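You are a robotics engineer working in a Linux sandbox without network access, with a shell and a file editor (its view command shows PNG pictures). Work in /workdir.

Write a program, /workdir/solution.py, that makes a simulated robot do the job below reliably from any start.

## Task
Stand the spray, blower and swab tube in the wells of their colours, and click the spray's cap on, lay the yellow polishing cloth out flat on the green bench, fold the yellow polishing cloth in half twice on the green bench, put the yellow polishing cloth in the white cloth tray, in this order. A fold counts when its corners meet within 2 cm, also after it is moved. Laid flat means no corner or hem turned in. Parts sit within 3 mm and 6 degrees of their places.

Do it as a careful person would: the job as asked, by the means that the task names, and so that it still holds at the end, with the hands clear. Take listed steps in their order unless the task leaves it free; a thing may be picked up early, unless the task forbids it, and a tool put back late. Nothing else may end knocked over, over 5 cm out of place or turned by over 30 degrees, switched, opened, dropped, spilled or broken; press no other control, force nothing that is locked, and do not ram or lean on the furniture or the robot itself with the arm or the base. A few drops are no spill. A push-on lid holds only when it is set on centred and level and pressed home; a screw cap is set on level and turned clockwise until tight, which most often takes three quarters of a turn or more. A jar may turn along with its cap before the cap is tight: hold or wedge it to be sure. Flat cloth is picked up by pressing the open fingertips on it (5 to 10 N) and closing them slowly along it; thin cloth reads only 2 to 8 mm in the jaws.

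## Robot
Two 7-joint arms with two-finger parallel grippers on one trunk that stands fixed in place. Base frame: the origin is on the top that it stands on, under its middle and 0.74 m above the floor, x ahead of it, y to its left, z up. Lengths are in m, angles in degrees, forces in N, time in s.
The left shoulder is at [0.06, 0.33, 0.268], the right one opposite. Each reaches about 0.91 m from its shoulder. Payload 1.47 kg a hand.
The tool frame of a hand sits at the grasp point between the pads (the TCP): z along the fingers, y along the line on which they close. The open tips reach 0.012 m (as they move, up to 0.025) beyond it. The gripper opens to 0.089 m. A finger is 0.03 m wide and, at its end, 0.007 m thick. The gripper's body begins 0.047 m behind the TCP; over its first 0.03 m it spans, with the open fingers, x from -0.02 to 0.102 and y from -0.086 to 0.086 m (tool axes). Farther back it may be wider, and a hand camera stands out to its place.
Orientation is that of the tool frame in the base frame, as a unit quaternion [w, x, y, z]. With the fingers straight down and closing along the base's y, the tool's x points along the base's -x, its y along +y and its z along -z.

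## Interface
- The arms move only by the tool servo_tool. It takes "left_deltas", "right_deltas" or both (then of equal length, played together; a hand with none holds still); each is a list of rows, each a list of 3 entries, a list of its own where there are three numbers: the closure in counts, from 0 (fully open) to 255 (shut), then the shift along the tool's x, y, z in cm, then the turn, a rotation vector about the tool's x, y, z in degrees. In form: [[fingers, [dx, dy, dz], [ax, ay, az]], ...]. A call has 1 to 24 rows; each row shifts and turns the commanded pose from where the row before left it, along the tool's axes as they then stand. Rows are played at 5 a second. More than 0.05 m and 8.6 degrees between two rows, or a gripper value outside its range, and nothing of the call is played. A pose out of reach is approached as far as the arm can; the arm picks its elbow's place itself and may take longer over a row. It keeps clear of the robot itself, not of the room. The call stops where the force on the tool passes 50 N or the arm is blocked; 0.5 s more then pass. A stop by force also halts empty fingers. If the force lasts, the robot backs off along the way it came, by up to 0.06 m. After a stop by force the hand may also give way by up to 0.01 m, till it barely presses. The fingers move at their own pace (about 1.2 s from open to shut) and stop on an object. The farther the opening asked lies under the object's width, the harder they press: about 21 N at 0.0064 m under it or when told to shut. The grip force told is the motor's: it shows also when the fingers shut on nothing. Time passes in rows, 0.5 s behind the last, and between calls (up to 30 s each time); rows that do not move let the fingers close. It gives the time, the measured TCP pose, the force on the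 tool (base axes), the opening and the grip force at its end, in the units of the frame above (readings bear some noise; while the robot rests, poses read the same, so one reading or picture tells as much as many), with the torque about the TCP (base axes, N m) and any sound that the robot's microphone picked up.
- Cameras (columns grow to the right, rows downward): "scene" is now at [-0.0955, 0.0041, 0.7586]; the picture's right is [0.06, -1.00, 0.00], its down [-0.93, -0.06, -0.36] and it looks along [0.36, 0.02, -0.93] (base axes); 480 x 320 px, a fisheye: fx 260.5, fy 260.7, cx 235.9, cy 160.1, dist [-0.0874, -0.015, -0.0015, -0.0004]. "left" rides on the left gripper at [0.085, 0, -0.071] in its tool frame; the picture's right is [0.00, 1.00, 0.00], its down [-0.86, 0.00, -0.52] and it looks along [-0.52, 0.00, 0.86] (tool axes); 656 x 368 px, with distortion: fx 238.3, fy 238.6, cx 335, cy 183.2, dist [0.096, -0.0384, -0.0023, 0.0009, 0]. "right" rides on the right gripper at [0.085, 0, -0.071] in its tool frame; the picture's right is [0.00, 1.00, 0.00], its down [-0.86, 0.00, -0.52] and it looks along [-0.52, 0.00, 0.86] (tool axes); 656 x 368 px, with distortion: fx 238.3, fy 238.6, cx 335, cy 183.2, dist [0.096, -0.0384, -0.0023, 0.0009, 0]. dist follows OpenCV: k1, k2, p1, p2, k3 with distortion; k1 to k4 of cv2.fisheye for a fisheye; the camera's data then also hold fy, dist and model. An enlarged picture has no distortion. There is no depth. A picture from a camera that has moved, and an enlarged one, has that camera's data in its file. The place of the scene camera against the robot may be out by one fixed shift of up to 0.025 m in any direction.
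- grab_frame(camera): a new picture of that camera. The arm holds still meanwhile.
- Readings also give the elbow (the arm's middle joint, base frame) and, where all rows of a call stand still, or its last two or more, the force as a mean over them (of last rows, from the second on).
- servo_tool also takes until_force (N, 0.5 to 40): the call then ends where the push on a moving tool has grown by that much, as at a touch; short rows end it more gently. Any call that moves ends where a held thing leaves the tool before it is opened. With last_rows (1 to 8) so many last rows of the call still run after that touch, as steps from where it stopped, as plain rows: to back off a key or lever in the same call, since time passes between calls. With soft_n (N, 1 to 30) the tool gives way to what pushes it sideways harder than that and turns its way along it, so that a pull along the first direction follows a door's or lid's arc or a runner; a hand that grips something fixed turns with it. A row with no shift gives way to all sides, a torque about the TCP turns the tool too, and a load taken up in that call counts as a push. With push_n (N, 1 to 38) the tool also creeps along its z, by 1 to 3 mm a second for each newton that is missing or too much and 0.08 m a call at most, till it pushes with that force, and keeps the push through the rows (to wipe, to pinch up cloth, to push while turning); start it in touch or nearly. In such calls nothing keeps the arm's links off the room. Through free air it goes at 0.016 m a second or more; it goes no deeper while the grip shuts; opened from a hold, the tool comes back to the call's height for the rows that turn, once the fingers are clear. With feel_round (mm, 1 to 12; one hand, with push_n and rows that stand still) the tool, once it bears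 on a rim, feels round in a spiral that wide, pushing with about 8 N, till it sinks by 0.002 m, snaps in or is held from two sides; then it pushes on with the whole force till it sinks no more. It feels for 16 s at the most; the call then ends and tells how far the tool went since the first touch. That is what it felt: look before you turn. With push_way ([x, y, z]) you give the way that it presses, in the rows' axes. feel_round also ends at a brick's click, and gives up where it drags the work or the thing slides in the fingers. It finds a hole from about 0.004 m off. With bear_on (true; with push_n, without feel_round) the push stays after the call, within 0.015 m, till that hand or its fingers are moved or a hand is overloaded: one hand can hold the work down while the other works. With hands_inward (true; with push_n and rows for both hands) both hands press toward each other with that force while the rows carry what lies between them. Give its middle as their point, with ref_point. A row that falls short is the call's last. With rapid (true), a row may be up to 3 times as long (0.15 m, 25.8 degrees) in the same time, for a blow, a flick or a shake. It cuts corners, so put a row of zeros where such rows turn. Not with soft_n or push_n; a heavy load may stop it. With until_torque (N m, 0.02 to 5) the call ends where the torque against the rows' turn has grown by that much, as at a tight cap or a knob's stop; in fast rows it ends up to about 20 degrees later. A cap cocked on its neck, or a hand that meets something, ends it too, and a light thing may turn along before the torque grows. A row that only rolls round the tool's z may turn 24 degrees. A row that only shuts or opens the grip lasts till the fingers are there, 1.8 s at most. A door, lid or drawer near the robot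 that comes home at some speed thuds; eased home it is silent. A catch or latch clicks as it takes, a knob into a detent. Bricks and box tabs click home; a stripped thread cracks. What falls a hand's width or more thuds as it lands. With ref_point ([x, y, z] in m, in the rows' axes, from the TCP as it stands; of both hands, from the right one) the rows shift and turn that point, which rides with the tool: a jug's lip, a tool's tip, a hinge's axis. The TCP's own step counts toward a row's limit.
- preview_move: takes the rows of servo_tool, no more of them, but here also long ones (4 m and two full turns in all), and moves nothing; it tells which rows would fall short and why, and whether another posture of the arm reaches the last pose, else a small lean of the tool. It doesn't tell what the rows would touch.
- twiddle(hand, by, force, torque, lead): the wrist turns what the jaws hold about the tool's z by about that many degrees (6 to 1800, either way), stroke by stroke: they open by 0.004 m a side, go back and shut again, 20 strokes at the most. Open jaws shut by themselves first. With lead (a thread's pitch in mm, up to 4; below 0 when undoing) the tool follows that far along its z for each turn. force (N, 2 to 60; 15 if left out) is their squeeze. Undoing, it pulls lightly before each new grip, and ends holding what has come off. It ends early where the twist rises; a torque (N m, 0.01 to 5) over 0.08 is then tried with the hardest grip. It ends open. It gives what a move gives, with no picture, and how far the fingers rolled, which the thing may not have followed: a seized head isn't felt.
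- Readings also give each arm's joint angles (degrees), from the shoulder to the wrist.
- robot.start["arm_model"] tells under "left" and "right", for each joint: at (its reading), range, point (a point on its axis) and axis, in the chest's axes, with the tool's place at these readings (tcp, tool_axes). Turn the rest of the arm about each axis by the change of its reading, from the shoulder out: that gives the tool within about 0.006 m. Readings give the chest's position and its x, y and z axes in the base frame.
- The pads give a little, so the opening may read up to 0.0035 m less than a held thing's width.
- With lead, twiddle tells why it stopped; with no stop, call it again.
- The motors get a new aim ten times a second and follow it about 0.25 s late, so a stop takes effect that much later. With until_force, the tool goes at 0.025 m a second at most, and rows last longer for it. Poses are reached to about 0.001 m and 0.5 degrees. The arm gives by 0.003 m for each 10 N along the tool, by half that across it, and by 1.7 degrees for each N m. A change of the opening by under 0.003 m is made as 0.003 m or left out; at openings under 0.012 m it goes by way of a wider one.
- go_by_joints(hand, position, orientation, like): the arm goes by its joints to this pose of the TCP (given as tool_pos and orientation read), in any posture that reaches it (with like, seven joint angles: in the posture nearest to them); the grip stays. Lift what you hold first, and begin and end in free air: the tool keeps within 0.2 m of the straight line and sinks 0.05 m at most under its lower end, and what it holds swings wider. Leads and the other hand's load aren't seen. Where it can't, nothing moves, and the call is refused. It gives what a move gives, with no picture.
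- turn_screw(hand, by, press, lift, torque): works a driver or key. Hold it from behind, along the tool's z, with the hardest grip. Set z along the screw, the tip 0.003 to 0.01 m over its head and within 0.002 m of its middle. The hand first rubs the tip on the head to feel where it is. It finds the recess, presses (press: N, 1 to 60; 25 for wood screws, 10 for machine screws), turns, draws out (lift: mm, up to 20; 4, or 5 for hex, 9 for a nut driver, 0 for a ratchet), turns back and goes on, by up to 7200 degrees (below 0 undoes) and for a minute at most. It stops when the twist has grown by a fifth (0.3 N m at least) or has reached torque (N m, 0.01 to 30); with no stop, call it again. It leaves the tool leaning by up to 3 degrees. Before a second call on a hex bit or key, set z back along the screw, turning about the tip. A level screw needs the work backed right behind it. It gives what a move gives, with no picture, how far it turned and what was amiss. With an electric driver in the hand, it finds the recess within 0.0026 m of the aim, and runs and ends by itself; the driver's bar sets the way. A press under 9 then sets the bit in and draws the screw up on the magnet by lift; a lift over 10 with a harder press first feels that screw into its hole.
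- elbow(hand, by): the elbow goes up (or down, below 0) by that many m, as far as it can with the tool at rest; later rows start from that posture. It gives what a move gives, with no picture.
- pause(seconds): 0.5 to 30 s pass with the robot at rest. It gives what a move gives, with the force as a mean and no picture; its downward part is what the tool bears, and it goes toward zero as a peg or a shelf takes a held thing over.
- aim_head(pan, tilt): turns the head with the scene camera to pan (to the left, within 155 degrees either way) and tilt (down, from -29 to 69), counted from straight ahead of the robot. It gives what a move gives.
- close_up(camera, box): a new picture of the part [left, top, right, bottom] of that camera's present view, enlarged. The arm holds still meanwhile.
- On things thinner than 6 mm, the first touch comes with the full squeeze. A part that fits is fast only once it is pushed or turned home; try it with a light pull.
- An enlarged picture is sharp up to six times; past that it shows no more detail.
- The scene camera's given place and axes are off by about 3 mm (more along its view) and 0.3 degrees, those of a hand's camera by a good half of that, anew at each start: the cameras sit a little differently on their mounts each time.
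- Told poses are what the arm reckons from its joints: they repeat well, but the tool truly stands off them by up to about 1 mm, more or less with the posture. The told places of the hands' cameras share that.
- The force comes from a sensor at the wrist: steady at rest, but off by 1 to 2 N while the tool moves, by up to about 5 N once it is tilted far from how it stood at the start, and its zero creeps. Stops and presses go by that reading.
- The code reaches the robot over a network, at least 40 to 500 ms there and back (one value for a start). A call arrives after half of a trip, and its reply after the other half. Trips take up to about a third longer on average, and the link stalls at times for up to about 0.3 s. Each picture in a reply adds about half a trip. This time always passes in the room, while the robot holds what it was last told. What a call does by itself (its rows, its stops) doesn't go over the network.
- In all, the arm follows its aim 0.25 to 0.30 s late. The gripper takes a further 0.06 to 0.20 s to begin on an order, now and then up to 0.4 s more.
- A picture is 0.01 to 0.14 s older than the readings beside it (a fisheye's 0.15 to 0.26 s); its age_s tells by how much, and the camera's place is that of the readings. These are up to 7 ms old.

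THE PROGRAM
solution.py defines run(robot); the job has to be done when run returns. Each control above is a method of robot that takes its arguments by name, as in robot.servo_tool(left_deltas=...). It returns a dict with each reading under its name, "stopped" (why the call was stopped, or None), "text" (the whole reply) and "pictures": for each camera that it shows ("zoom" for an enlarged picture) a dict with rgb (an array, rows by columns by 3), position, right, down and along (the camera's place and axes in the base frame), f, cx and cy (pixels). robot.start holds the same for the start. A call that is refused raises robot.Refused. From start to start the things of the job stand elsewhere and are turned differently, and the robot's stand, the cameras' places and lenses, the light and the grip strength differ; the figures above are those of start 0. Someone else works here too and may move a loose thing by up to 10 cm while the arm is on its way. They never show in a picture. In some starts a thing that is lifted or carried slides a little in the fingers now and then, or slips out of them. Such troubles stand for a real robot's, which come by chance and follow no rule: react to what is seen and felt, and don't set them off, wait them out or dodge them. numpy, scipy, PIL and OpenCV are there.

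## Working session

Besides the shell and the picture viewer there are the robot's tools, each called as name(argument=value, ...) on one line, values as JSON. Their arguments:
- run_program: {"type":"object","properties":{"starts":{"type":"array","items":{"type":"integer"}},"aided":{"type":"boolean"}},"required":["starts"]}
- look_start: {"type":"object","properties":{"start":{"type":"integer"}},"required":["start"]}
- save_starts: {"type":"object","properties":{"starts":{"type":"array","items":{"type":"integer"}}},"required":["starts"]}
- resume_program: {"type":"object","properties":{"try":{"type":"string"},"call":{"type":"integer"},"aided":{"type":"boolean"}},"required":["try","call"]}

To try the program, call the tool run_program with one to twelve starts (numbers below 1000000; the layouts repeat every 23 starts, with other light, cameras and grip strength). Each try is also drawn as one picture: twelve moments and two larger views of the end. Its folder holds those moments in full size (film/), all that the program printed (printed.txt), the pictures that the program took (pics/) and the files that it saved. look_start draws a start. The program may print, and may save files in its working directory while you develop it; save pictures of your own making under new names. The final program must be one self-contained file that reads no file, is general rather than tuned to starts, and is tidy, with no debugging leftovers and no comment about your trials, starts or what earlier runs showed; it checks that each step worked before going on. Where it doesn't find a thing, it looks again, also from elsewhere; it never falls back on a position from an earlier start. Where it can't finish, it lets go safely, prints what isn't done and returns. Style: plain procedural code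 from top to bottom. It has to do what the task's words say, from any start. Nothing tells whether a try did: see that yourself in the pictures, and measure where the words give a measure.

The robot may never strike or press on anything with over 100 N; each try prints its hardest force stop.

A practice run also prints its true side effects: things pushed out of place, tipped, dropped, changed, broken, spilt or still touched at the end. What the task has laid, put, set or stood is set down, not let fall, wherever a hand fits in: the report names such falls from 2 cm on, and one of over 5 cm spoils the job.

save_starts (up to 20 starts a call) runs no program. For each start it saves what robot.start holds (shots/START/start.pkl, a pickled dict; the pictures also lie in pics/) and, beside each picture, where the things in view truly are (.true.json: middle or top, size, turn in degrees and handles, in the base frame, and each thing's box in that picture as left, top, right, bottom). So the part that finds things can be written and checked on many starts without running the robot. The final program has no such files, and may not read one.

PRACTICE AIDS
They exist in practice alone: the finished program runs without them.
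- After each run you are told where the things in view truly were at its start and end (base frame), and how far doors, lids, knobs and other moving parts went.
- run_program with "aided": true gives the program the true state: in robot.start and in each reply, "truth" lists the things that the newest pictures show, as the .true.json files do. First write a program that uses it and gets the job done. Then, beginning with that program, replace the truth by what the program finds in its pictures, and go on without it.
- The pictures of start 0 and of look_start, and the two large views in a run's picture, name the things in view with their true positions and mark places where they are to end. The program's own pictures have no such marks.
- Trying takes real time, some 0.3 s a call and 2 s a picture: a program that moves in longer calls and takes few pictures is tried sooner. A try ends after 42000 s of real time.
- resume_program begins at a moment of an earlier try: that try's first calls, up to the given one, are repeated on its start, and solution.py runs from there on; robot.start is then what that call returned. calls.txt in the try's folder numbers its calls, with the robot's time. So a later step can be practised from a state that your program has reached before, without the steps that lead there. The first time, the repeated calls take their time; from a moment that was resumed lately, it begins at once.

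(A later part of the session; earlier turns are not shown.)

```bash
cd /workdir; cat dev/hooks.py dev/clothlog.py dev/lower.py dev/packets.py dev/ed.py dev/build.sh
```

```text
def K():
    TRUTH.pop('yellow polishing cloth',None); command('grab_frame',camera='scene'); c=cloth_truth()
    return np.array(c['own_corners']) if c else np.zeros((4,3))
def mm(v): return (np.asarray(v)*1000).round().astype(int).tolist()
def gaps(tag):
    k=K(); log(tag,mm(k),'gaps',mm(norm(k-np.roll(k,-1,0))),mm(norm(k[:2]-k[2:])),'tips',[mm(tips_of(h)) for h in HANDS if tips_of(h)[2]<.06]); return k
def after(name,f):
    g=globals()[name]
    def w(*a,**k):
        r=g(*a,**k); f(r,*a); return r
    globals()[name]=w
def before(name,f):
    g=globals()[name]
    def w(*a,**k):
        f(*a); return g(*a,**k)
    globals()[name]=w
PHASE=['items']
def phase(n): return lambda *a:(PHASE.__setitem__(0,n),log('==',n))
def _cn(r,pic,guess,*a):
    c=cloth_truth()
    if c and r is not None:
        k=np.array(c['own_corners']); i=np.argsort(norm(k-r))[:2]; log('corner',mm((r-guess)[:2]),'truth-found',[mm(k[j]-r) for j in i if norm(k[j]-r)<.04])
    else: log('corner',r,guess)
after('corner_near',_cn)
after('pinch',lambda r,h,*a:log('pinch',h,reading(h,'width')))
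after('stretch',lambda r,*a:log('stretch',round(2*(r+OFF_TIP)+.015,3)))
after('clamp_end',lambda r,*a:(log('clamp',r,reading('left','width')),gaps('clamped')))
after('slide',lambda r,c,d,i:gaps(f'slid {mm(d)}'))
def _shape(p,*a):
    if p is None or (not a and PHASE[0]!='spread' and PHASE[0]!='stow'): return
    r=shape_of(p); c=cloth_truth(); k=np.array(c['own_corners']) if c else r[0]
    log('shape',mm(r[1]),mm(r[2]),'open',c and c['lies_open'],mm(r[0][:,:2]),'miss',mm([norm(p-q).min() for q in r[0]]),'off',mm([norm((k-q)[:,:2]).min() for q in r[0]]))
after('look_at_cloth',_shape); after('look_at_tray',_shape)
def _sf(r,c):
    t=cloth_truth(); k=np.array(t['own_corners']) if t else np.zeros((1,3)); k=k[np.argmin(norm(k-c))]
    log('short',mm(r),'at',mm(c[:2]),'true',mm(k-c*[1,1,0]))
after('shortfall',_sf); after('border_inside',lambda r,c,i,d:log('border',i,mm(r)))
after('line_up',lambda r,h,n,g:log('line_up',((r[0]-g[0])*1000).round(1)[:2]))
before('stroke_out',lambda t,s:log('STROKE',mm(t['point'][:2]),mm(s)))
before('hang_and_lay',lambda p:p['lay'] is turning_over and log('TURN'))
after('put_home',lambda r,n:log('home',n,true_place(n)))
after('attempt',lambda r,*a:r and log('TROUBLE',r))
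import sys; before('set_down',lambda *a:log('set_down',a,sys.exc_info()[1]))
before('spread_cloth',phase('spread')); before('fold_lengthwise',phase('fold1')); before('fold_crosswise',phase('fold2')); before('stow_cloth',phase('stow'))
after('spread_cloth',lambda r:gaps('FLAT')); after('fold_lengthwise',lambda *a:gaps('FOLD1')); after('fold_crosswise',lambda *a:gaps('FOLD2')); after('stow_cloth',lambda *a:gaps('END'))
before('let_go',lambda *a:PHASE[0]=='fold1' and gaps('held'))
trace('transfer')
def watch(x=None):
    x=free_area()[1] if x is None else x
    state['opening']['right']=OPEN; swing('right',(vec(x-.01,-.16,.24),downward(-90,-35))); move({'right':(vec(x,-.07,.075),downward(-90,-48))}); photograph('right')
def side(name,point=None,r=.035):
    t=tips_of('left') if point is None else point
    snap(name,close_up('right',[t+[a*r,0,b*r*.5+.005] for a in(-1,1) for b in(-1,1)],0))
after('left_at_edge',lambda r,*a:log('left_at_edge',r))

_ce=clamp_end
def clamp_end(*a):
    global let_go
    keep=let_go
    def let_go(*b): log('jaws',reading('left','width')); keep(*b)
    try: return _ce(*a)
    finally: let_go=keep
def resurvey(robot):
    """rebuilds the state in a resumed clean run whose things are all racked"""
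    boot(robot); state['done']=list(THINGS)
    for l in lookouts()[:2]:
        p=look_from(*l); state['wells']=state['wells'] or find_wells(p)
        if state['tray'] is None: state['tray']=find_tray(p)
    t=state['tray']; state['wells']={k:vec(t[0]-0.189,t[1]+d,WELL_FLOOR) for k,d in (('green',.095),('red',.034),('blue',-.029))}
    for n in THINGS: state['things'][n]=home_of(n)
    look_from("left", (vec(0.48, 0.16, 0.42), downward(0, 5))); log('free',np.round(free_area(),3),state['mount']['left']['shift'])
WATCH=[False]; _sa=send_alone
def send_alone(h,p):
    if WATCH[0] and h=='left': rise(h); swing(h,p)
    else: _sa(h,p)
import sys
VIEWS=[]; LAST={}
def top_view(p,pts=None,tag=''):
    x,y=np.mgrid[.65:.05:-.002,.46:-.34:-.002]
    im=np.ascontiguousarray(sample(np.float32(p['rgb']),project(p,np.stack([x,y,0*x+.003],-1))).astype(np.uint8)[...,::-1])
    c=cloth_truth()
    if c:
        for i,k in enumerate(c['own_corners']): cv2.circle(im,UV(k),2,(255,0,0),-1); cv2.putText(im,f"{i}" + (f"^{k[2]*1000:.0f}" if k[2]>0.008 else ''),UV(k),0,.4,(255,0,0),1)
        tag+=f" open {c['lies_open']}"
    if pts is not None:
        for t in find_tips(pts): cv2.putText(im,f"{t['worth']*9.4:.0f}",tuple(np.add(UV(t['point']),(-8,12))),0,.35,(0,0,255),1)
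    cv2.putText(im,tag,(2,12),0,.45,(255,255,255),1)
    VIEWS.append(im); save_views()
def UV(q): return (int((.46-q[1])*500),int((.65-q[0])*500))
def save_views():
    v=VIEWS+[0*VIEWS[0]]*(-len(VIEWS)%5)
    cv2.imwrite('views.png',np.vstack([np.hstack(v[i:i+5]) for i in range(0,len(v),5)]))
_outline=cloth_outline
def cloth_outline(p,*a,**k):
    pts=_outline(p,*a,**k)
    if p['f']<300 and PHASE[0]!='stow' or sys._getframe(1).f_code.co_name=='shortfall': return pts
    top_view(p,pts,str(_n[0]))
    LAST.setdefault('shots',[]).append(dict(pic={k:v for k,v in p.items() if k not in('colour','blurred','smooth','light')},truth=cloth_truth(),pts=pts,call=_n[0]))
    pickle.dump(dict(shots=LAST['shots'],state={k:v for k,v in state.items() if k not in('robot','readings')}),open('out.pkl','wb'))
    return pts
_pinch=pinch
def pinch(h,q,out,*a,**k):
    if VIEWS: cv2.line(VIEWS[-1],UV(q),UV(q+out*.036),(0,0,0) if h=='left' else (255,0,255),2); save_views()
    return _pinch(h,q,out,*a,**k)
def reboot(robot,run):
    boot(robot); o=pickle.load(open(f'/workdir/runs/{run}/out.pkl','rb'))['state']
    for k in ('mount','bench_colour','things','wells','tray','bench','done'): state[k]=o[k]
def snap(name,p): cv2.imwrite(name+'.png',p['rgb'][...,::-1])
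def rows(hand,items,**o):
    """items: (width, base-frame shift)"""
    R=pose_of(hand)[1]; state['opening'][hand]=items[-1][0]
    return command('servo_tool',**{hand+'_deltas':[[int(round(255*(1-w/OPEN))),(100*np.asarray(d,float)@R).tolist(),[0,0,0]] for w,d in items]},**o)
def tipcam(hand,name):
    p=pose_of(hand); t=p[0]+p[1][:,2]*0.02; snap(name,close_up(hand,[t+p[1][:,1]*.07,t-p[1][:,1]*.07,t+[0,0,.02]],4))
def peek(hand,point,name,r=0.06):
    point=np.asarray(point,float); snap(name,close_up(hand,[point+[a*r,b*r,0] for a in(-1,1) for b in(-1,1)],2))
def over(hand,point,yaw,z=0.12):
    return leaning(hand,at_height(point,z),yaw)
def wrench(hand,tag):
    R=pose_of(hand)[1]; log(tag,hand,'z',round(pose_of(hand)[0][2],4),'F',np.round(reading(hand,'wrist_force')@R,1),'T',np.round(reading(hand,'torque')@R,3),'w',reading(hand,'width'),'tilt',np.degrees(R[2,:2]).round(2))
def press(hand,n,force,w=None):
    w=state['opening'][hand] if w is None else w
    return rows(hand,[(w,[0,0,0])]*n,push_n=force,bear_on=True)
def sceneshot(name,pts,r=0.03):
    s=command('grab_frame',camera='scene')['pictures']['scene']
    A=np.array([s['right'],s['down'],s['along']]); q=(np.asarray(pts,float)-s['position'])@A.T
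    px=cv2.fisheye.distortPoints((q[:,:2]/q[:,2:])[None],np.array([[s['f'],0,s['cx']],[0,s['fy'],s['cy']],[0,0,1]]),np.array(s['dist'],float))[0]
    m=(px.min(0)+px.max(0))/2; h=max(np.ptp(px[:,0])/3,np.ptp(px[:,1])/2)/2+6; m=np.clip(m,[3*h,2*h],[480-3*h,320-2*h])
    snap(name,command('close_up',camera='scene',box=[int(v) for v in (m[0]-3*h,m[1]-2*h,m[0]+3*h,m[1]+2*h)])['pictures']['zoom'])
def both(hands,widths,force,still=3):
    d={h+'_deltas':[[int(round(255*(1-state['opening'][h]/OPEN))),[0,0,0],[0,0,0]]]*still+[[int(round(255*(1-w/OPEN))),[0,0,0],[0,0,0]] for w in widths] for h in hands}
    for h in hands: state['opening'][h]=widths[-1]
    return command('servo_tool',**d,push_n=force)
def topshot(name,pts,hand='left'):
    c=np.mean(pts,0); look_from(hand,(vec(min(c[0]+.1,.56),c[1],0.3),downward(0,10)))
    snap(name,close_up(hand,pts,25))
def tip_pose(tips,yaw,tilt=0):
    R=downward(yaw,tilt); return np.asarray(tips,float)-FINGER_REACH*R[:,2]+UP*0.015*abs(np.sin(np.radians(tilt))),R
def shot(n,hands=HANDS):
    k=gaps(n); sceneshot(n,list(k)+[pose_of(h)[0] for h in hands])
def rel(path,ws): return [[int(round(255*(1-w/OPEN))),(100*a[1].T@(b[0]-a[0])).tolist(),Rotation.from_matrix(a[1].T@b[1]).as_rotvec(degrees=True).tolist()] for w,a,b in zip(ws[1:],path,path[1:])]
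def send(hand,path,ws,**o):
    state['opening'][hand]=ws[-1]; return command('servo_tool',**{hand+'_deltas':rel(path,ws)},**o)
src=open('dev/strips.py').read(); exec(src[:src.index('S=[]')])
def full(f):
    p=load(f); state['pose']['left']=(p['position'],np.eye(3)); state['mount'].clear()
    return develop('left',dict(p,right=p['axes'][0],down=p['axes'][1],along=p['axes'][2]))
V=[]; R=[]
for d in sorted(glob.glob('runs/09[147]_start*')+glob.glob('runs/109_start*')):
    F={int(os.path.basename(f).split('_')[0]):f for f in glob.glob(d+'/pics/*.png')}; N=sorted(F)
    for k,n in enumerate(N[:-4]):
        if n>130 and F[n].endswith('t.png') and F.get(n+1,'').endswith('t.png') and F[N[k+3]].endswith('zoom.png'):
            pts=cloth_outline(load(F[N[k+3]]))
            if pts is None: continue
            c=fit_rectangle(pts); c=np.roll(c,-np.argmin(c@[1,1,0]),0)*[1,1,0]; far=.605 if c[1][0]>.56 else .555; free_area=lambda:(0.13,far,0,.5)
            for f in (F[n],F[n+1]):
                p=full(f); i=int(p['position'][0]>.4); u,v=vec(1-2*i,0,0),vec(0,1,0); q=corner_near(p,c[i],u,v,.002)
                if q is None: continue
                steps=np.arange(0,.03,.001); y=sample(p['colour']['yellow'],project(p,[q+.002*UP+steps[:,None]*unit(u+v)]))[0]; s=(y<.45).sum()
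                t=np.arange(-.012,.048,.0008); g=q+.002*UP+t[:,None,None]*u+t[:,None]*v
                im=np.ascontiguousarray(np.uint8(sample(np.float32(p['rgb']),project(p,g)))[...,::-1]); im[15,15]=(0,0,255)
                cv2.putText(im,f"{d[-3:]}:{n}",(16,58),0,.36,(0,0,0),1); cv2.putText(im,f"s{s}",(26,71),0,.42,(0,0,0),1); V.append((s,im))
            free_area=lambda:(0.13,.65,0,.5)
V=[im for s,im in sorted(V,key=lambda v:-v[0])]
C=20; print(len(V)); V+=[0*V[0]]*(-len(V)%C)
cv2.imwrite('m.png',np.vstack([np.hstack(V[i:i+C]) for i in range(0,len(V),C)]))
exec(open('/workdir/dev/off.py').read())
import json
def load(f):
    j=json.load(open(f[:-4]+'.json'))
    p=dict(position=vec(*j['position']),axes=np.array([j['right'],j['down'],j['along']]),f=j.get('f',j.get('fx')),cx=j['cx'],cy=j['cy'],dist=np.array(j.get('dist',np.zeros(5)),float)); p['fy']=j.get('fy',p['f'])
    p['rgb']=cv2.imread(f)[...,::-1]; r,g,b=cv2.split(cv2.GaussianBlur(np.float32(p['rgb']),(0,0),.8)+4)
    p['colour']=dict(yellow=ramp(np.log(g/b),0.35,0.85)); return p
free_area=lambda:(0.13,0.65,0,0.46); state['tray']=(0,0,0)
S=[]
for d in sorted(glob.glob(sys.argv[1])):
    F={int(os.path.basename(f).split('_')[0]):f for f in glob.glob(d+'/pics/*.png')}
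    for n in sorted(F):
        if n>100 and F[n].endswith('left.png') and all(F.get(n+k,'').endswith('zoom.png') for k in(1,2)):
            pts=cloth_outline(load(F[n+1]))
            if pts is None: continue
            c,s,_=shape_of(pts)
            if s.max()>.25: continue
            c=np.roll(c,-np.argmin(c@[1,1,0]),0)*[1,1,0]
            for i in (1,):
                if F.get(n+2,'').endswith('zoom.png'): S.append(dict(run=d[-3:],n=n,i=i,c=c,f=F[n+2]))
pickle.dump(S,open('dev/packets.pkl','wb'))
V=[]
for s in S:
    p=load(s['f']); c=s['c']; i=s['i']; u,v=unit(c[i-1]-c[i]),unit(c[i-3]-c[i])
    if i==0: u,v=v,u
    t=np.arange(-.008,.052,.0004); g=c[i]+.003*UP+t[:,None,None]*u+t[:,None]*v
    im=sample(np.float32(p['rgb'][...,:2].sum(2)),project(p,g)); im=np.uint8(np.clip((np.log(im+1)-np.log(np.median(im)))*600+170,0,255)); im=cv2.cvtColor(im,8)
    close_up=lambda *a:p
    cv2.circle(im,(20,20),50,(0,0,255),1)
    cv2.putText(im,f"{s['run']} {s['n']} {i} {border_inside(c,i,.022)*1000:.0f}",(2,12),0,.42,(0,255,255),1); V.append(im)
C=10; V+=[0*V[0]]*(-len(V)%C)
cv2.imwrite('m.png',np.vstack([np.hstack(V[i:i+C]) for i in range(0,len(V),C)])); print(len(S))
def sub(f,a,b,n=1):
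    s=open(f).read(); assert s.count(a)==n,(f,a,s.count(a)); open(f,'w').write(s.replace(a,b))
def func(f,name,new):
    s=open(f).read(); i=s.index(f'def {name}('); j=s.find('\n\n\n',i); j=len(s)-1 if j<0 else j
    open(f,'w').write(s[:i]+new.strip('\n')+s[j:])
a='src/a_core.py'; b='src/b_vision.py'; c='src/c_bench.py'; d='src/d_items.py'; e='src/e_cloth.py'; f='src/f_fold.py'; z='src/z_main.py'
cd /workdir; cat src/*.py dev/devlib.py "$@" > solution.py; python3 -m py_compile solution.py
```

```bash
cd /workdir; cat src/a_core.py src/b_vision.py
```

```text
"""Racks a spray, a blower and a swab tube, caps the spray, then spreads, folds and stows a cloth.

Lengths are in m and angles in degrees. A pose is a pair (position, rotation matrix) in the base frame.
"""
import itertools

import cv2
import numpy as np
from scipy import ndimage, optimize
from scipy.spatial.transform import Rotation

HANDS = ("left", "right")
SIDE = {"left": 1, "right": -1}
UP = np.array([0.0, 0.0, 1.0])
OPEN = 0.0888
FINGER_REACH = 0.0245  # from the TCP to the tips of nearly shut fingers
WALL_X = -0.19
TRAVEL_Z = 0.23        # at this height a hand passes over everything on the bench

state = {}             # the robot, its last readings and what is known of the bench


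class Trouble(Exception):
    """A step did not work."""


# ---------------------------------------------------------------- geometry

def vec(*values):
    return np.array(values, float)


def norm(v):
    return np.sqrt(np.square(v).sum(-1))


def unit(v):
    return v / max((v @ v) ** 0.5, 1e-9)


def cross(a, b):
    return vec(a[1] * b[2] - a[2] * b[1], a[2] * b[0] - a[0] * b[2], a[0] * b[1] - a[1] * b[0])


def at_height(point, z):
    return vec(point[0], point[1], z)


def heading(yaw):
    return vec(np.cos(np.radians(yaw)), np.sin(np.radians(yaw)), 0)


def yaw_of(v):
    return np.degrees(np.arctan2(v[1], v[0]))


def wrap(angle):
    return (angle + 180) % 360 - 180


def turn(axis, angle):
    return cv2.Rodrigues(np.radians(angle) * np.asarray(axis, float))[0]


def angle_about(axis, a, b):
    return np.degrees(np.arctan2(cross(a, b) @ axis, a @ b))


def downward(yaw, tilt=0):
    """Fingers down, the camera on the side of yaw; tilt leans the fingers toward that side."""
    return turn(UP, yaw) @ np.diag([1.0, -1.0, -1.0]) @ turn([0, 1, 0], tilt)


def shifted(pose, shift):
    return pose[0] + shift, pose[1]


def between(a, b, share):
    spin = Rotation.from_matrix(a[1].T @ b[1]).as_rotvec()
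    return a[0] + (b[0] - a[0]) * share, a[1] @ cv2.Rodrigues(spin * share)[0]


def turn_between(a, b):
    return np.degrees(np.arccos(np.clip((np.trace(a[1].T @ b[1]) - 1) / 2, -1, 1)))


# ---------------------------------------------------------------- reach and clearance

def shoulder(hand):
    return vec(0.06, 0.33 * SIDE[hand], 0.268)


def posture(hand, pose):
    """Joint angles, elbow and wrist of an easy elbow-up posture for a pose, or None if there is none."""
    upper, fore = 0.2977, 0.3512
    along = pose[1][:, 2]
    knuckle = pose[0] - 0.247 * along - shoulder(hand)
    offset = unit(cross(along, cross(UP, knuckle)))
    for _ in range(12):
        wrist = knuckle - 0.076 * offset
        out, span = unit(at_height(wrist, 0)), min(max(norm(wrist), 0.1), 0.645)
        lean = np.arctan2(wrist @ out, wrist[2]) - np.arccos((upper**2 + span**2 - fore**2) / (2 * upper * span))
        elbow = upper * (out * np.sin(lean) + UP * np.cos(lean))
        slope = np.arctan2((wrist - elbow) @ out, (wrist - elbow)[2]) + np.radians(12.75)
        forearm = out * np.sin(slope) + UP * np.cos(slope)
        wanted = unit(forearm - (forearm @ along) * along)
        wanted *= np.sign(wanted @ cross(along, cross(UP, out)))
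        miss, offset = norm(wanted - offset), unit(offset + 1.5 * wanted)
        if miss < 0.01:
            break
    hinge, mirror, j2 = cross(offset, along), -SIDE[hand], np.degrees(lean) - 10.16
    joints = vec(mirror * yaw_of(out), j2, 0, (np.degrees(slope) - j2) % 360,
                 mirror * angle_about(forearm, cross(UP, out), hinge), angle_about(hinge, forearm, along),
                 mirror * angle_about(along, offset, pose[1][:, 0]))
    easy = (miss < 0.05 and span < 0.635 and abs(joints[0]) < 125 and joints[3] < 177 and abs(joints[4]) < 75
            and -85 < joints[5] < 165 and abs(joints[6]) < 166 and shoulder(hand)[0] + elbow[0] > WALL_X + 0.135)
    return (joints, shoulder(hand) + elbow, shoulder(hand) + wrist) if easy else None


def finger_reach(width):
    """From the TCP to the fingertips, which move in arcs."""
    return np.interp(width, (0, 0.022, 0.044, 0.067, OPEN), (FINGER_REACH, 0.0253, 0.0238, 0.0196, 0.0123))


def hand_spheres(pose, width):
    """Spheres (x, y, z, radius) that cover a hand with this opening."""
    tip = min(finger_reach(width), FINGER_REACH)
    spheres = [(0.091, 0, -0.083, 0.023), (0.055, 0, -0.11, 0.012), (-0.045, 0, -0.1, 0.025),
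               (0, 0, -0.072, 0.026), (0, 0, -0.17, 0.042), (0, 0, -0.225, 0.048)]
    for s in (-1, 1):
        spheres += [(0, s * 0.027, -0.072, 0.026), (0, s * 0.017, -0.115, 0.037),
                    (0, s * (0.042 + 0.34 * width), -0.056, 0.016), (0, s * (width / 2 + 0.008), -0.025, 0.015)]
        spheres += [(x, s * (width / 2 + 0.005), z, 0.007) for x in (-0.009, 0.009) for z in (tip - 0.006, 0)]
    spheres = np.array(spheres)
    return np.c_[pose[0] + spheres[:, :3] @ pose[1].T, spheres[:, 3]]


def link_spheres(start, end):
    """Spheres that cover a link of an arm."""
    return np.c_[np.linspace(start, end, 6), np.full(6, 0.055)]


def gap_to_posts(spheres, posts):
    """The least gap between spheres and upright cylinders (x, y, radius, top)."""
    posts = np.array(posts, float).reshape(-1, 4)
    aside = norm(spheres[:, None, :2] - posts[:, :2]) - posts[:, 2]
    above = spheres[:, None, 2] - posts[:, 3]
    gaps = np.hypot(np.maximum(aside, 0), np.maximum(above, 0)) - spheres[:, None, 3]
    return gaps.min(initial=1.0)


def robot_posts():
    return [(0, 0, 0.05, 1.0)] + [(*shoulder(hand)[:2], 0.065, 0.36) for hand in HANDS]


def parked_arm(hand):
    """An upright cylinder round the other arm where it is parked; the robot does not let a hand swing into it."""
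    return *(shoulder(hand)[:2] * [1, -1]), 0.125, 1.0


def backed_off(pose, distance):
    return shifted(pose, -distance * pose[1][:, 2])


def raised(pose, z):
    return at_height(pose[0], max(z, pose[0][2])), pose[1]


def unfolded(hand, pose, radius=0.3):
    """A pose shifted outward till the wrist is this far from the shoulder, lest the elbow swing back to the wall."""
    wrist = at_height(backed_off(pose, 0.247)[0] - shoulder(hand), 0)
    return shifted(pose, max(radius - norm(wrist), 0) * unit(wrist))


def approach(hand, pose):
    """The poses from travel height down to a pose."""
    return [unfolded(hand, raised(backed_off(pose, 0.1), TRAVEL_Z)), shifted(backed_off(pose, 0.045), 0.03 * UP),
            backed_off(pose, 0.025), pose]


# ---------------------------------------------------------------- moving

def command(name, **arguments):
    robot = state["robot"]
    try:
        reply = getattr(robot, name)(**arguments)
    except robot.Refused as refusal:
        raise Trouble(f"{name} was refused: {refusal}")
    if "left_tool_pos" in reply:
        take_readings(reply)
    if reply.get("heard") and "thud" not in str(reply["heard"]):
        state["clicked"] = True
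    return reply


def take_readings(reply):
    state["readings"] = reply
    for hand in HANDS:
        w, x, y, z = reading(hand, "orientation")
        state["pose"][hand] = vec(*reading(hand, "tool_pos")), Rotation.from_quat([x, y, z, w]).as_matrix()


def reading(hand, name):
    return state["readings"][f"{hand}_{name}"]


def pose_of(hand):
    return state["pose"][hand]


def play(paths, openings=None, **options):
    """Sends the hands through lists of poses and of openings, one row each. Returns why they stopped early, or None."""
    rows = {}
    for hand, path in paths.items():
        widths = [state["opening"][hand]] * len(path) if openings is None else openings
        state["opening"][hand] = widths[-1]
        rows[hand] = [[int(round(255 * (1 - width / OPEN))), (100 * a[1].T @ (b[0] - a[0])).tolist(),
                       Rotation.from_matrix(a[1].T @ b[1]).as_rotvec(degrees=True).round(6).tolist()]
                      for width, a, b in zip(widths, [pose_of(hand)] + path, path)]
    for first in range(0, len(path), 24):
        part = {f"{hand}_deltas": rows[hand][first:first + 24] for hand in rows}
        stopped = command("servo_tool", **part, **options)["stopped"]
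        if stopped:
            return stopped
    return None


def glide(*waypoints, step=0.04, **options):
    """Moves straight through waypoints ({hand: pose}). Returns why it stopped early, or None."""
    last = {hand: pose_of(hand) for hand in waypoints[0]}
    paths = {hand: [] for hand in last}
    for goal in waypoints:
        count = 1 + int(max(max(norm(goal[hand][0] - last[hand][0]) / step,
                                turn_between(last[hand], goal[hand]) / 8) for hand in goal))
        for hand in goal:
            paths[hand] += [between(last[hand], goal[hand], (k + 1) / count) for k in range(count)]
        last = goal
    return play(paths, **options)


def move(*waypoints, step=0.04):
    """Moves straight through waypoints and makes sure that the hands arrived."""
    stopped = glide(*waypoints, step=step)
    if stopped or any(norm(pose_of(hand)[0] - pose[0]) > 0.012 for hand, pose in waypoints[-1].items()):
        raise Trouble(f"a move fell short ({stopped or 'out of reach'})")


def set_opening(hands, width):
    play({hand: [pose_of(hand)] for hand in hands}, [width])


def swing(hand, pose):
    """Takes an empty hand by its joints through free air, into an easy posture; a wide swing takes two steps."""
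    easy = posture(hand, pose)
    if easy is None:
        raise Trouble("a pose is out of easy reach")
    start, end = (yaw_of(point - shoulder(hand)) for point in (pose_of(hand)[0], pose[0]))
    if abs(end - start) > 95:
        bearing = (start + end) / 2
        swing(hand, (shoulder(hand) + 0.4 * heading(bearing), downward(bearing)))
    x, y, z, w = Rotation.from_matrix(pose[1]).as_quat().tolist()
    stopped = command("go_by_joints", hand=hand, position=pose[0].tolist(), orientation=[w, x, y, z],
                      like=easy[0].tolist())["stopped"]
    if stopped:
        raise Trouble(f"a move fell short ({stopped})")


# ---------------------------------------------------------------- seeing

def project(picture, points):
    """Pixel places of points in the base frame."""
    seen = (np.asarray(points) - picture["position"]) @ picture["axes"].T
    depth = np.maximum(seen[..., 2], 1e-3)
    x, y = seen[..., 0] / depth, seen[..., 1] / depth
    k1, k2, p1, p2, k3 = picture["dist"]
    r2 = np.minimum(x * x + y * y, 3)
    scale = 1 + r2 * (k1 + r2 * (k2 + r2 * k3))
    x, y = x * scale + 2 * p1 * x * y + p2 * (r2 + 2 * x * x), y * scale + 2 * p2 * x * y + p1 * (r2 + 2 * y * y)
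    return np.stack([picture["cx"] + picture["f"] * x, picture["cy"] + picture["fy"] * y], -1)


def point_under(picture, pixel, z):
    """The point at height z that a pixel shows."""
    lens = vec([picture["f"], 0, picture["cx"]], [0, picture["fy"], picture["cy"]], [0, 0, 1])
    ray = np.append(cv2.undistortPoints(vec([pixel]), lens, vec(*picture["dist"])).ravel(), 1) @ picture["axes"]
    return picture["position"] + ray * (z - picture["position"][2]) / min(ray[2], -1e-3)


def ramp(values, low, high):
    return np.clip((values - low) / (high - low), 0, 1)


def develop(hand, shot):
    """Adds the corrected camera place and a map of each colour, judged against the bench's green.

    The camera's place is steadier than the tool's readings, so the hand's pose is taken from it."""
    picture = {"fy": shot["f"], "dist": np.zeros(5), **shot, "blurred": {},
               "axes": np.array([shot["right"], shot["down"], shot["along"]])}
    position, axes = pose_of(hand)
    mount = state["mount"].setdefault(hand, dict(
        picture, position=(shot["position"] - position) @ axes, axes=picture["axes"] @ axes, shift=np.zeros(3)))
    axes = Rotation.from_matrix(picture["axes"].T @ mount["axes"]).as_matrix()
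    state["pose"][hand] = shot["position"] - axes @ mount["position"], axes
    picture["position"] = shot["position"] + axes @ mount["shift"]
    picture["smooth"] = cv2.GaussianBlur(np.float32(shot["rgb"]), (0, 0), 0.8)
    r, g, b = cv2.split(picture["smooth"] + 4)
    warm, cold = np.log(r / g), np.log(b / g)
    greenish = (warm > -0.7) & (warm < -0.12) & (cold > -0.35) & (cold < 0.1) & (cold > warm)
    if greenish.mean() > 0.12 or hand not in state["bench_colour"]:
        state["bench_colour"][hand] = [np.median(channel[greenish]) for channel in (warm, cold, g)]
    bench_warm, bench_cold, bench_light = state["bench_colour"][hand]
    warm, cold, light = warm - bench_warm, cold - bench_cold, g / bench_light
    blue = cold - 0.5 * warm
    picture["light"] = light
    picture["colour"] = {
        "red": ramp(warm + np.minimum(cold, 0), 0.4, 0.9),
        "green": ramp(np.minimum(-warm, -cold), 0.04, 0.24),
        "blue": ramp(blue, 0.08, 0.28),
        "navy": ramp(blue, 0.2, 0.5),
        "pale": ramp(blue, 0.15, 0.28) * ramp(-blue, -0.55, -0.42) * ramp(light, 0.7, 0.9),
        "yellow": ramp(np.minimum(-cold, 2 * warm), 0.15, 0.75),
        "white": ramp(warm, 0.04, 0.16) * ramp(-np.abs(blue), -0.3, -0.2) * ramp(light, 0.8, 1.1),
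        "bench": ramp(-np.maximum(np.abs(warm), 2 * np.abs(cold)), -0.22, -0.14) * ramp(light, 0.3, 0.5),
        "dark": ramp(-light, -0.85, -0.4)}
    return picture


def photograph(hand):
    return develop(hand, command("grab_frame", camera=hand)["pictures"][hand])


def close_up(hand, points, margin=12):
    """An enlarged picture of these points, taken by a hand's camera."""
    position, axes = pose_of(hand)
    mount = state["mount"][hand]
    pixels = project(dict(mount, position=position + axes @ mount["position"], axes=mount["axes"] @ axes.T),
                     np.reshape(points, (-1, 3)))
    size = vec(*mount["rgb"].shape[1::-1])
    half = size / 2 * np.clip(((np.ptp(pixels, axis=0) + 2 * margin) / size).max(), 0.25, 1)
    middle = np.clip((pixels.min(0) + pixels.max(0)) / 2, half, size - half)
    box = [int(edge) for edge in (*(middle - half), *(middle + half))]
    return develop(hand, command("close_up", camera=hand, box=box)["pictures"]["zoom"])


def sample(image, pixels):
    pixels = np.float32(pixels)
    return cv2.remap(image, pixels.reshape(-1, pixels.shape[-2], 2), None, cv2.INTER_LINEAR)


def in_view(picture, points):
    pixels = project(picture, points)
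    return np.all((pixels > 2) & (pixels < vec(*picture["rgb"].shape[1::-1]) - 4), -1)


def bench_grid(cell):
    """The points of a map of the bench's top; rows run along x, columns along y."""
    x, y = np.mgrid[WALL_X:0.8:cell, -0.7:0.7:cell]
    return np.stack([x, y, 0 * x], -1)


def outline(picture, points, count=96):
    """Spots along the outline of a convex body in a picture, their outward normals, and its length."""
    hull = cv2.convexHull(np.float32(project(picture, points)))[:, 0]
    edges = np.roll(hull, -1, 0) - hull
    ends = np.cumsum(norm(edges) + 1e-6)
    marks = (np.arange(count) + 0.5) / count * ends[-1]
    index = np.searchsorted(ends, marks)
    ways = edges[index] / (norm(edges[index])[:, None] + 1e-6)
    return hull[index] + edges[index] - ways * (ends[index] - marks)[:, None], ways[:, ::-1] * [1, -1], ends[-1]


def contrast(picture, parts, gap, crisp=False):
    """How much of the outlines of coloured parts (colour, points) lies on that colour's border: 0 to 1.

    With crisp, a spot counts most where it lies on the very middle of the picture's edge."""
    total = length = 0
    for colour, points in parts:
        if (colour, gap) not in picture["blurred"]:
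            picture["blurred"][colour, gap] = cv2.GaussianBlur(picture["colour"][colour], (0, 0), gap / 2)
        spots, outward, size = outline(picture, points)
        inside, outside = sample(picture["blurred"][colour, gap], [spots - gap * outward, spots + gap * outward])
        worth = inside - outside
        if crisp:
            a, b, c, d = sample(picture["smooth"], [spots + k * outward for k in (-3.5, -0.8, 0.8, 3.5)])
            worth = np.maximum(worth, 0) * norm(b - c) / (norm(a - d) + 12)
        total, length = total + worth.mean() * size, length + size
    return total / length


def fit(picture, model, guess, reach):
    """Adjusts the parameters of model(parameters), starting about reach around a guess.

    Returns the score and the parameters."""
    best, reach = np.array(guess, float), np.array(reach)
    pixels = reach[0] * picture["f"] / norm(model(best)[0][1].mean(0) - picture["position"])
    for gap, crisp in ((np.clip(round(pixels), 2, 16), False), (np.clip(round(pixels / 3), 2, 5), False), (3, True)):
        steps = reach * (0.7 if crisp else gap) / pixels
        best = best + steps * optimize.minimize(
            lambda v: -contrast(picture, model(best + v * steps), gap, crisp), np.zeros(len(best)),
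            method="Nelder-Mead", options=dict(initial_simplex=np.eye(len(best) + 1, len(best), -1),
                                               xatol=0.06, fatol=1, maxfev=150)).x
    return contrast(picture, model(best), 2), best


def best_of(fits):
    return max(fits, key=lambda found: found[0], default=(0, (np.zeros(3), UP)))


def blobs(picture, colour, least=12):
    """The middles of the largest patches of a colour."""
    patches = cv2.morphologyEx(np.uint8(picture["colour"][colour] > 0.5), cv2.MORPH_OPEN, np.ones((3, 3)))
    _, _, stats, middles = cv2.connectedComponentsWithStats(patches)
    areas = stats[1:, cv2.CC_STAT_AREA]
    return [middles[1 + k] for k in np.argsort(-areas)[:6] if areas[k] >= least]


def blank(picture, parts):
    """A copy of a picture without the colours of these parts."""
    colours = dict(picture["colour"])
    for colour, points in parts:
        cover = np.ones_like(colours[colour])
        cv2.fillConvexPoly(cover, cv2.convexHull(np.int32(np.clip(project(picture, points), -5000, 5000))), 0)
        for name in ("blue", "navy", "pale") if colour in ("blue", "navy") else (colour,):
            colours[name] = colours[name] * cv2.erode(cover, np.ones((5, 5)))
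    return dict(picture, colour=colours, blurred={})


def fingertips(pose):
    corners = [itertools.product((-0.0138, 0.0162), (s * 0.0444, s * 0.0514), (-0.007, 0.0103)) for s in (-1, 1)]
    return [("dark", pose[0] + vec(*box) @ pose[1].T) for box in corners]


def calibrate_camera(hand):
    """Finds how a hand's camera truly sits, from where it sees the open fingertips."""
    photograph(hand)
    picture = close_up(hand, [points for _, points in fingertips(pose_of(hand))])
    pose = pose_of(hand)
    score, shift = fit(picture, lambda v: fingertips(shifted(pose, -pose[1] @ v)), np.zeros(3), [0.002] * 3)
    if score > 0.25 and norm(shift) < 0.008:
        state["mount"][hand]["shift"] += shift
```

```bash
cd /workdir; cat dev/off.py; cat dev/devlib.py; ls runs | tail -30
```

```text
# offline helpers: load the sources and saved pictures
import sys,glob,pickle,time,os; sys.path.insert(0,'/workdir/dev')
import vis
from vis import plane,hcat,vcat
for _f in sorted(glob.glob('/workdir/src/[a-y]_*.py')): exec(compile(open(_f).read(),_f,'exec'))
np.set_printoptions(precision=4,suppress=True,linewidth=200)
state.update(pose={},bench_colour={},mount={},opening={h:OPEN for h in HANDS})
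def dev_pic(h,shot):
    state['pose'][h]=shot['pose']; return develop(h,shot)
def overlay(p,parts,col=(0,255,255),im=None):
    im=np.ascontiguousarray(p['rgb'][...,::-1]) if im is None else im
    for c,pts in parts: cv2.polylines(im,[np.int32(cv2.convexHull(np.float32(project(p,pts)))*16)],True,col,1,cv2.LINE_AA,4)
    return im
def fresh(o):
    state.update(mount={},bench_colour={},things={},racked=[]); state.pop('wells',None)
    for h,k0,k in (('right','r1','rf'),('left','cloth','lf')):
        dev_pic(h,o[k0]); p=dev_pic(h,o[k]); pose=pose_of(h)
        s,v=fit(p,lambda v: fingertips(shifted(pose,-pose[1]@v)),np.zeros(3),[0.002]*3); state['mount'][h]['shift']+=v
NAMES={'spray':'cleaner spray','blower':'dust blower','swab tube':'swab tube','cap':'spray cap'}
def crop(im,p,pts,size=330):
    uv=project(p,pts); c=(uv.min(0)+uv.max(0))/2; h=np.ptp(uv,axis=0).max()/2+8
    M=np.array([[size/2/h,0,size/2-c[0]*size/2/h],[0,size/2/h,size/2-c[1]*size/2/h]])
    out=cv2.warpAffine(im,M,(size,size),flags=cv2.INTER_CUBIC); return out,M
def pic(p,parts):
    out,M=crop(np.ascontiguousarray(p['rgb'][...,::-1]),p,np.vstack([x[1] for x in parts]))
    for c,pts in parts:
        uv=project(p,pts)@M[:,:2].T+M[:,2]; cv2.polylines(out,[np.int32(cv2.convexHull(np.float32(uv))*16)],True,(0,255,255),1,cv2.LINE_AA,4)
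    return out


# ======== dev only
import builtins, pickle, time
np.set_printoptions(precision=4,suppress=True,linewidth=170)
_log=open('log.txt','w'); _t0=time.time(); _n=[0]; TRUTH={}
def log(*a):
    builtins.print(f"[{_n[0]} {state.get('readings',{}).get('clock',0):.0f}s {time.time()-_t0:.0f}r]",*a,file=_log,flush=True)
def note_truth(r):
    for t in r.get('truth') or []:
        if 'centre' in t: TRUTH[t['name']]=t
        elif t['name']=='green bench': TRUTH['bench']=t
_command=command
def command(name,**kw):
    r=_command(name,**kw); _n[0]+=1; note_truth(r)
    for h in HANDS:
        if h+'_elbow' in r and name not in('grab_frame','close_up') and r[h+'_elbow'][0]<-0.06: log('ELBOW',h,r[h+'_elbow'],r[h+'_joint angles'],r[h+'_tool_pos'])
    if r.get('stopped'): log('STOP',name,r['stopped'][:110].replace('the force on the tool changed by as much as was asked','touch').split(';')[0])
    return r
def boot(robot):
    state.update(robot=robot,pose={},mount={},bench_colour={},things={},done=[],wells=None,tray=None,bench=False,clicked=False,doubts=[],attempts=1); note_truth(robot.start)
    if 'left_tool_pos' not in robot.start: command('pause',seconds=0.5)
    else: take_readings(robot.start)
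    state['opening']={h:(0 if reading(h,'width')<0.01 else min(OPEN,reading(h,'width'))) for h in HANDS}
def show(tag,h):
    log(tag,h,reading(h,'tool_pos'),'F',reading(h,'wrist_force'),'w',reading(h,'width'),reading(h,'finger_force'),'J',reading(h,'joint angles'))
def cloth_truth(): return TRUTH.get('yellow polishing cloth')
def cinfo(tag):
    c=cloth_truth()
    if not c: return None
    k=np.array(c['own_corners']); log(tag,'open',c['lies_open'],'top',c['top_z'],k.tolist(),'sides',norm(k-np.roll(k,-1,0)).round(3)); return k
NAMES={'spray':'cleaner spray','blower':'dust blower','swab tube':'swab tube','cap':'spray cap'}
def short(v):
    if isinstance(v,dict): return '{..}' if 'goal_yaw' not in v else short(tuple(v[k] for k in ('hand','yaw','tilt','goal_yaw')))+('' if v.get('home',1) else short(v['goal']))
    if isinstance(v,np.ndarray): return str(v.round(4).tolist()) if v.size<=4 else '[]'
    if isinstance(v,(tuple,list)): return '('+','.join(short(x) for x in v[:5])+')'
    if isinstance(v,(float,np.floating)): return f'{v:.4g}'
    return str(v)
def trace(*names):
    for n in names:
        def wrapper(*a,_f=globals()[n],_n=n,**k):
            r=_f(*a,**k); log(_n,short(a),'->',short(r)); return r
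        globals()[n]=wrapper
def true_place(name):
    t=TRUTH.get(NAMES[name]); return None if t is None else (t['centre'],t['tilt'])
def variant():
    """next line of dev/queue.txt"""
    import fcntl
    with open('/workdir/dev/queue.txt','r+') as f:
        fcntl.flock(f,fcntl.LOCK_EX); L=f.read().strip().split('\n'); f.seek(0); f.truncate(); f.write('\n'.join(L[1:]))
    log('VARIANT',L[0]); return eval(L[0])
100_start129
101_start129
102_start129
103_start129
104_start129
105_start129
106_start129
107_start121
107_start123
107_start127
107_start145
108_start121
108_start123
108_start127
109_start130
109_start131
109_start132
109_start133
109_start134
109_start135
109_start136
109_start137
109_start138
109_start139
109_start140
109_start141
110_start134
111_start134
112_start134
113_start134
```

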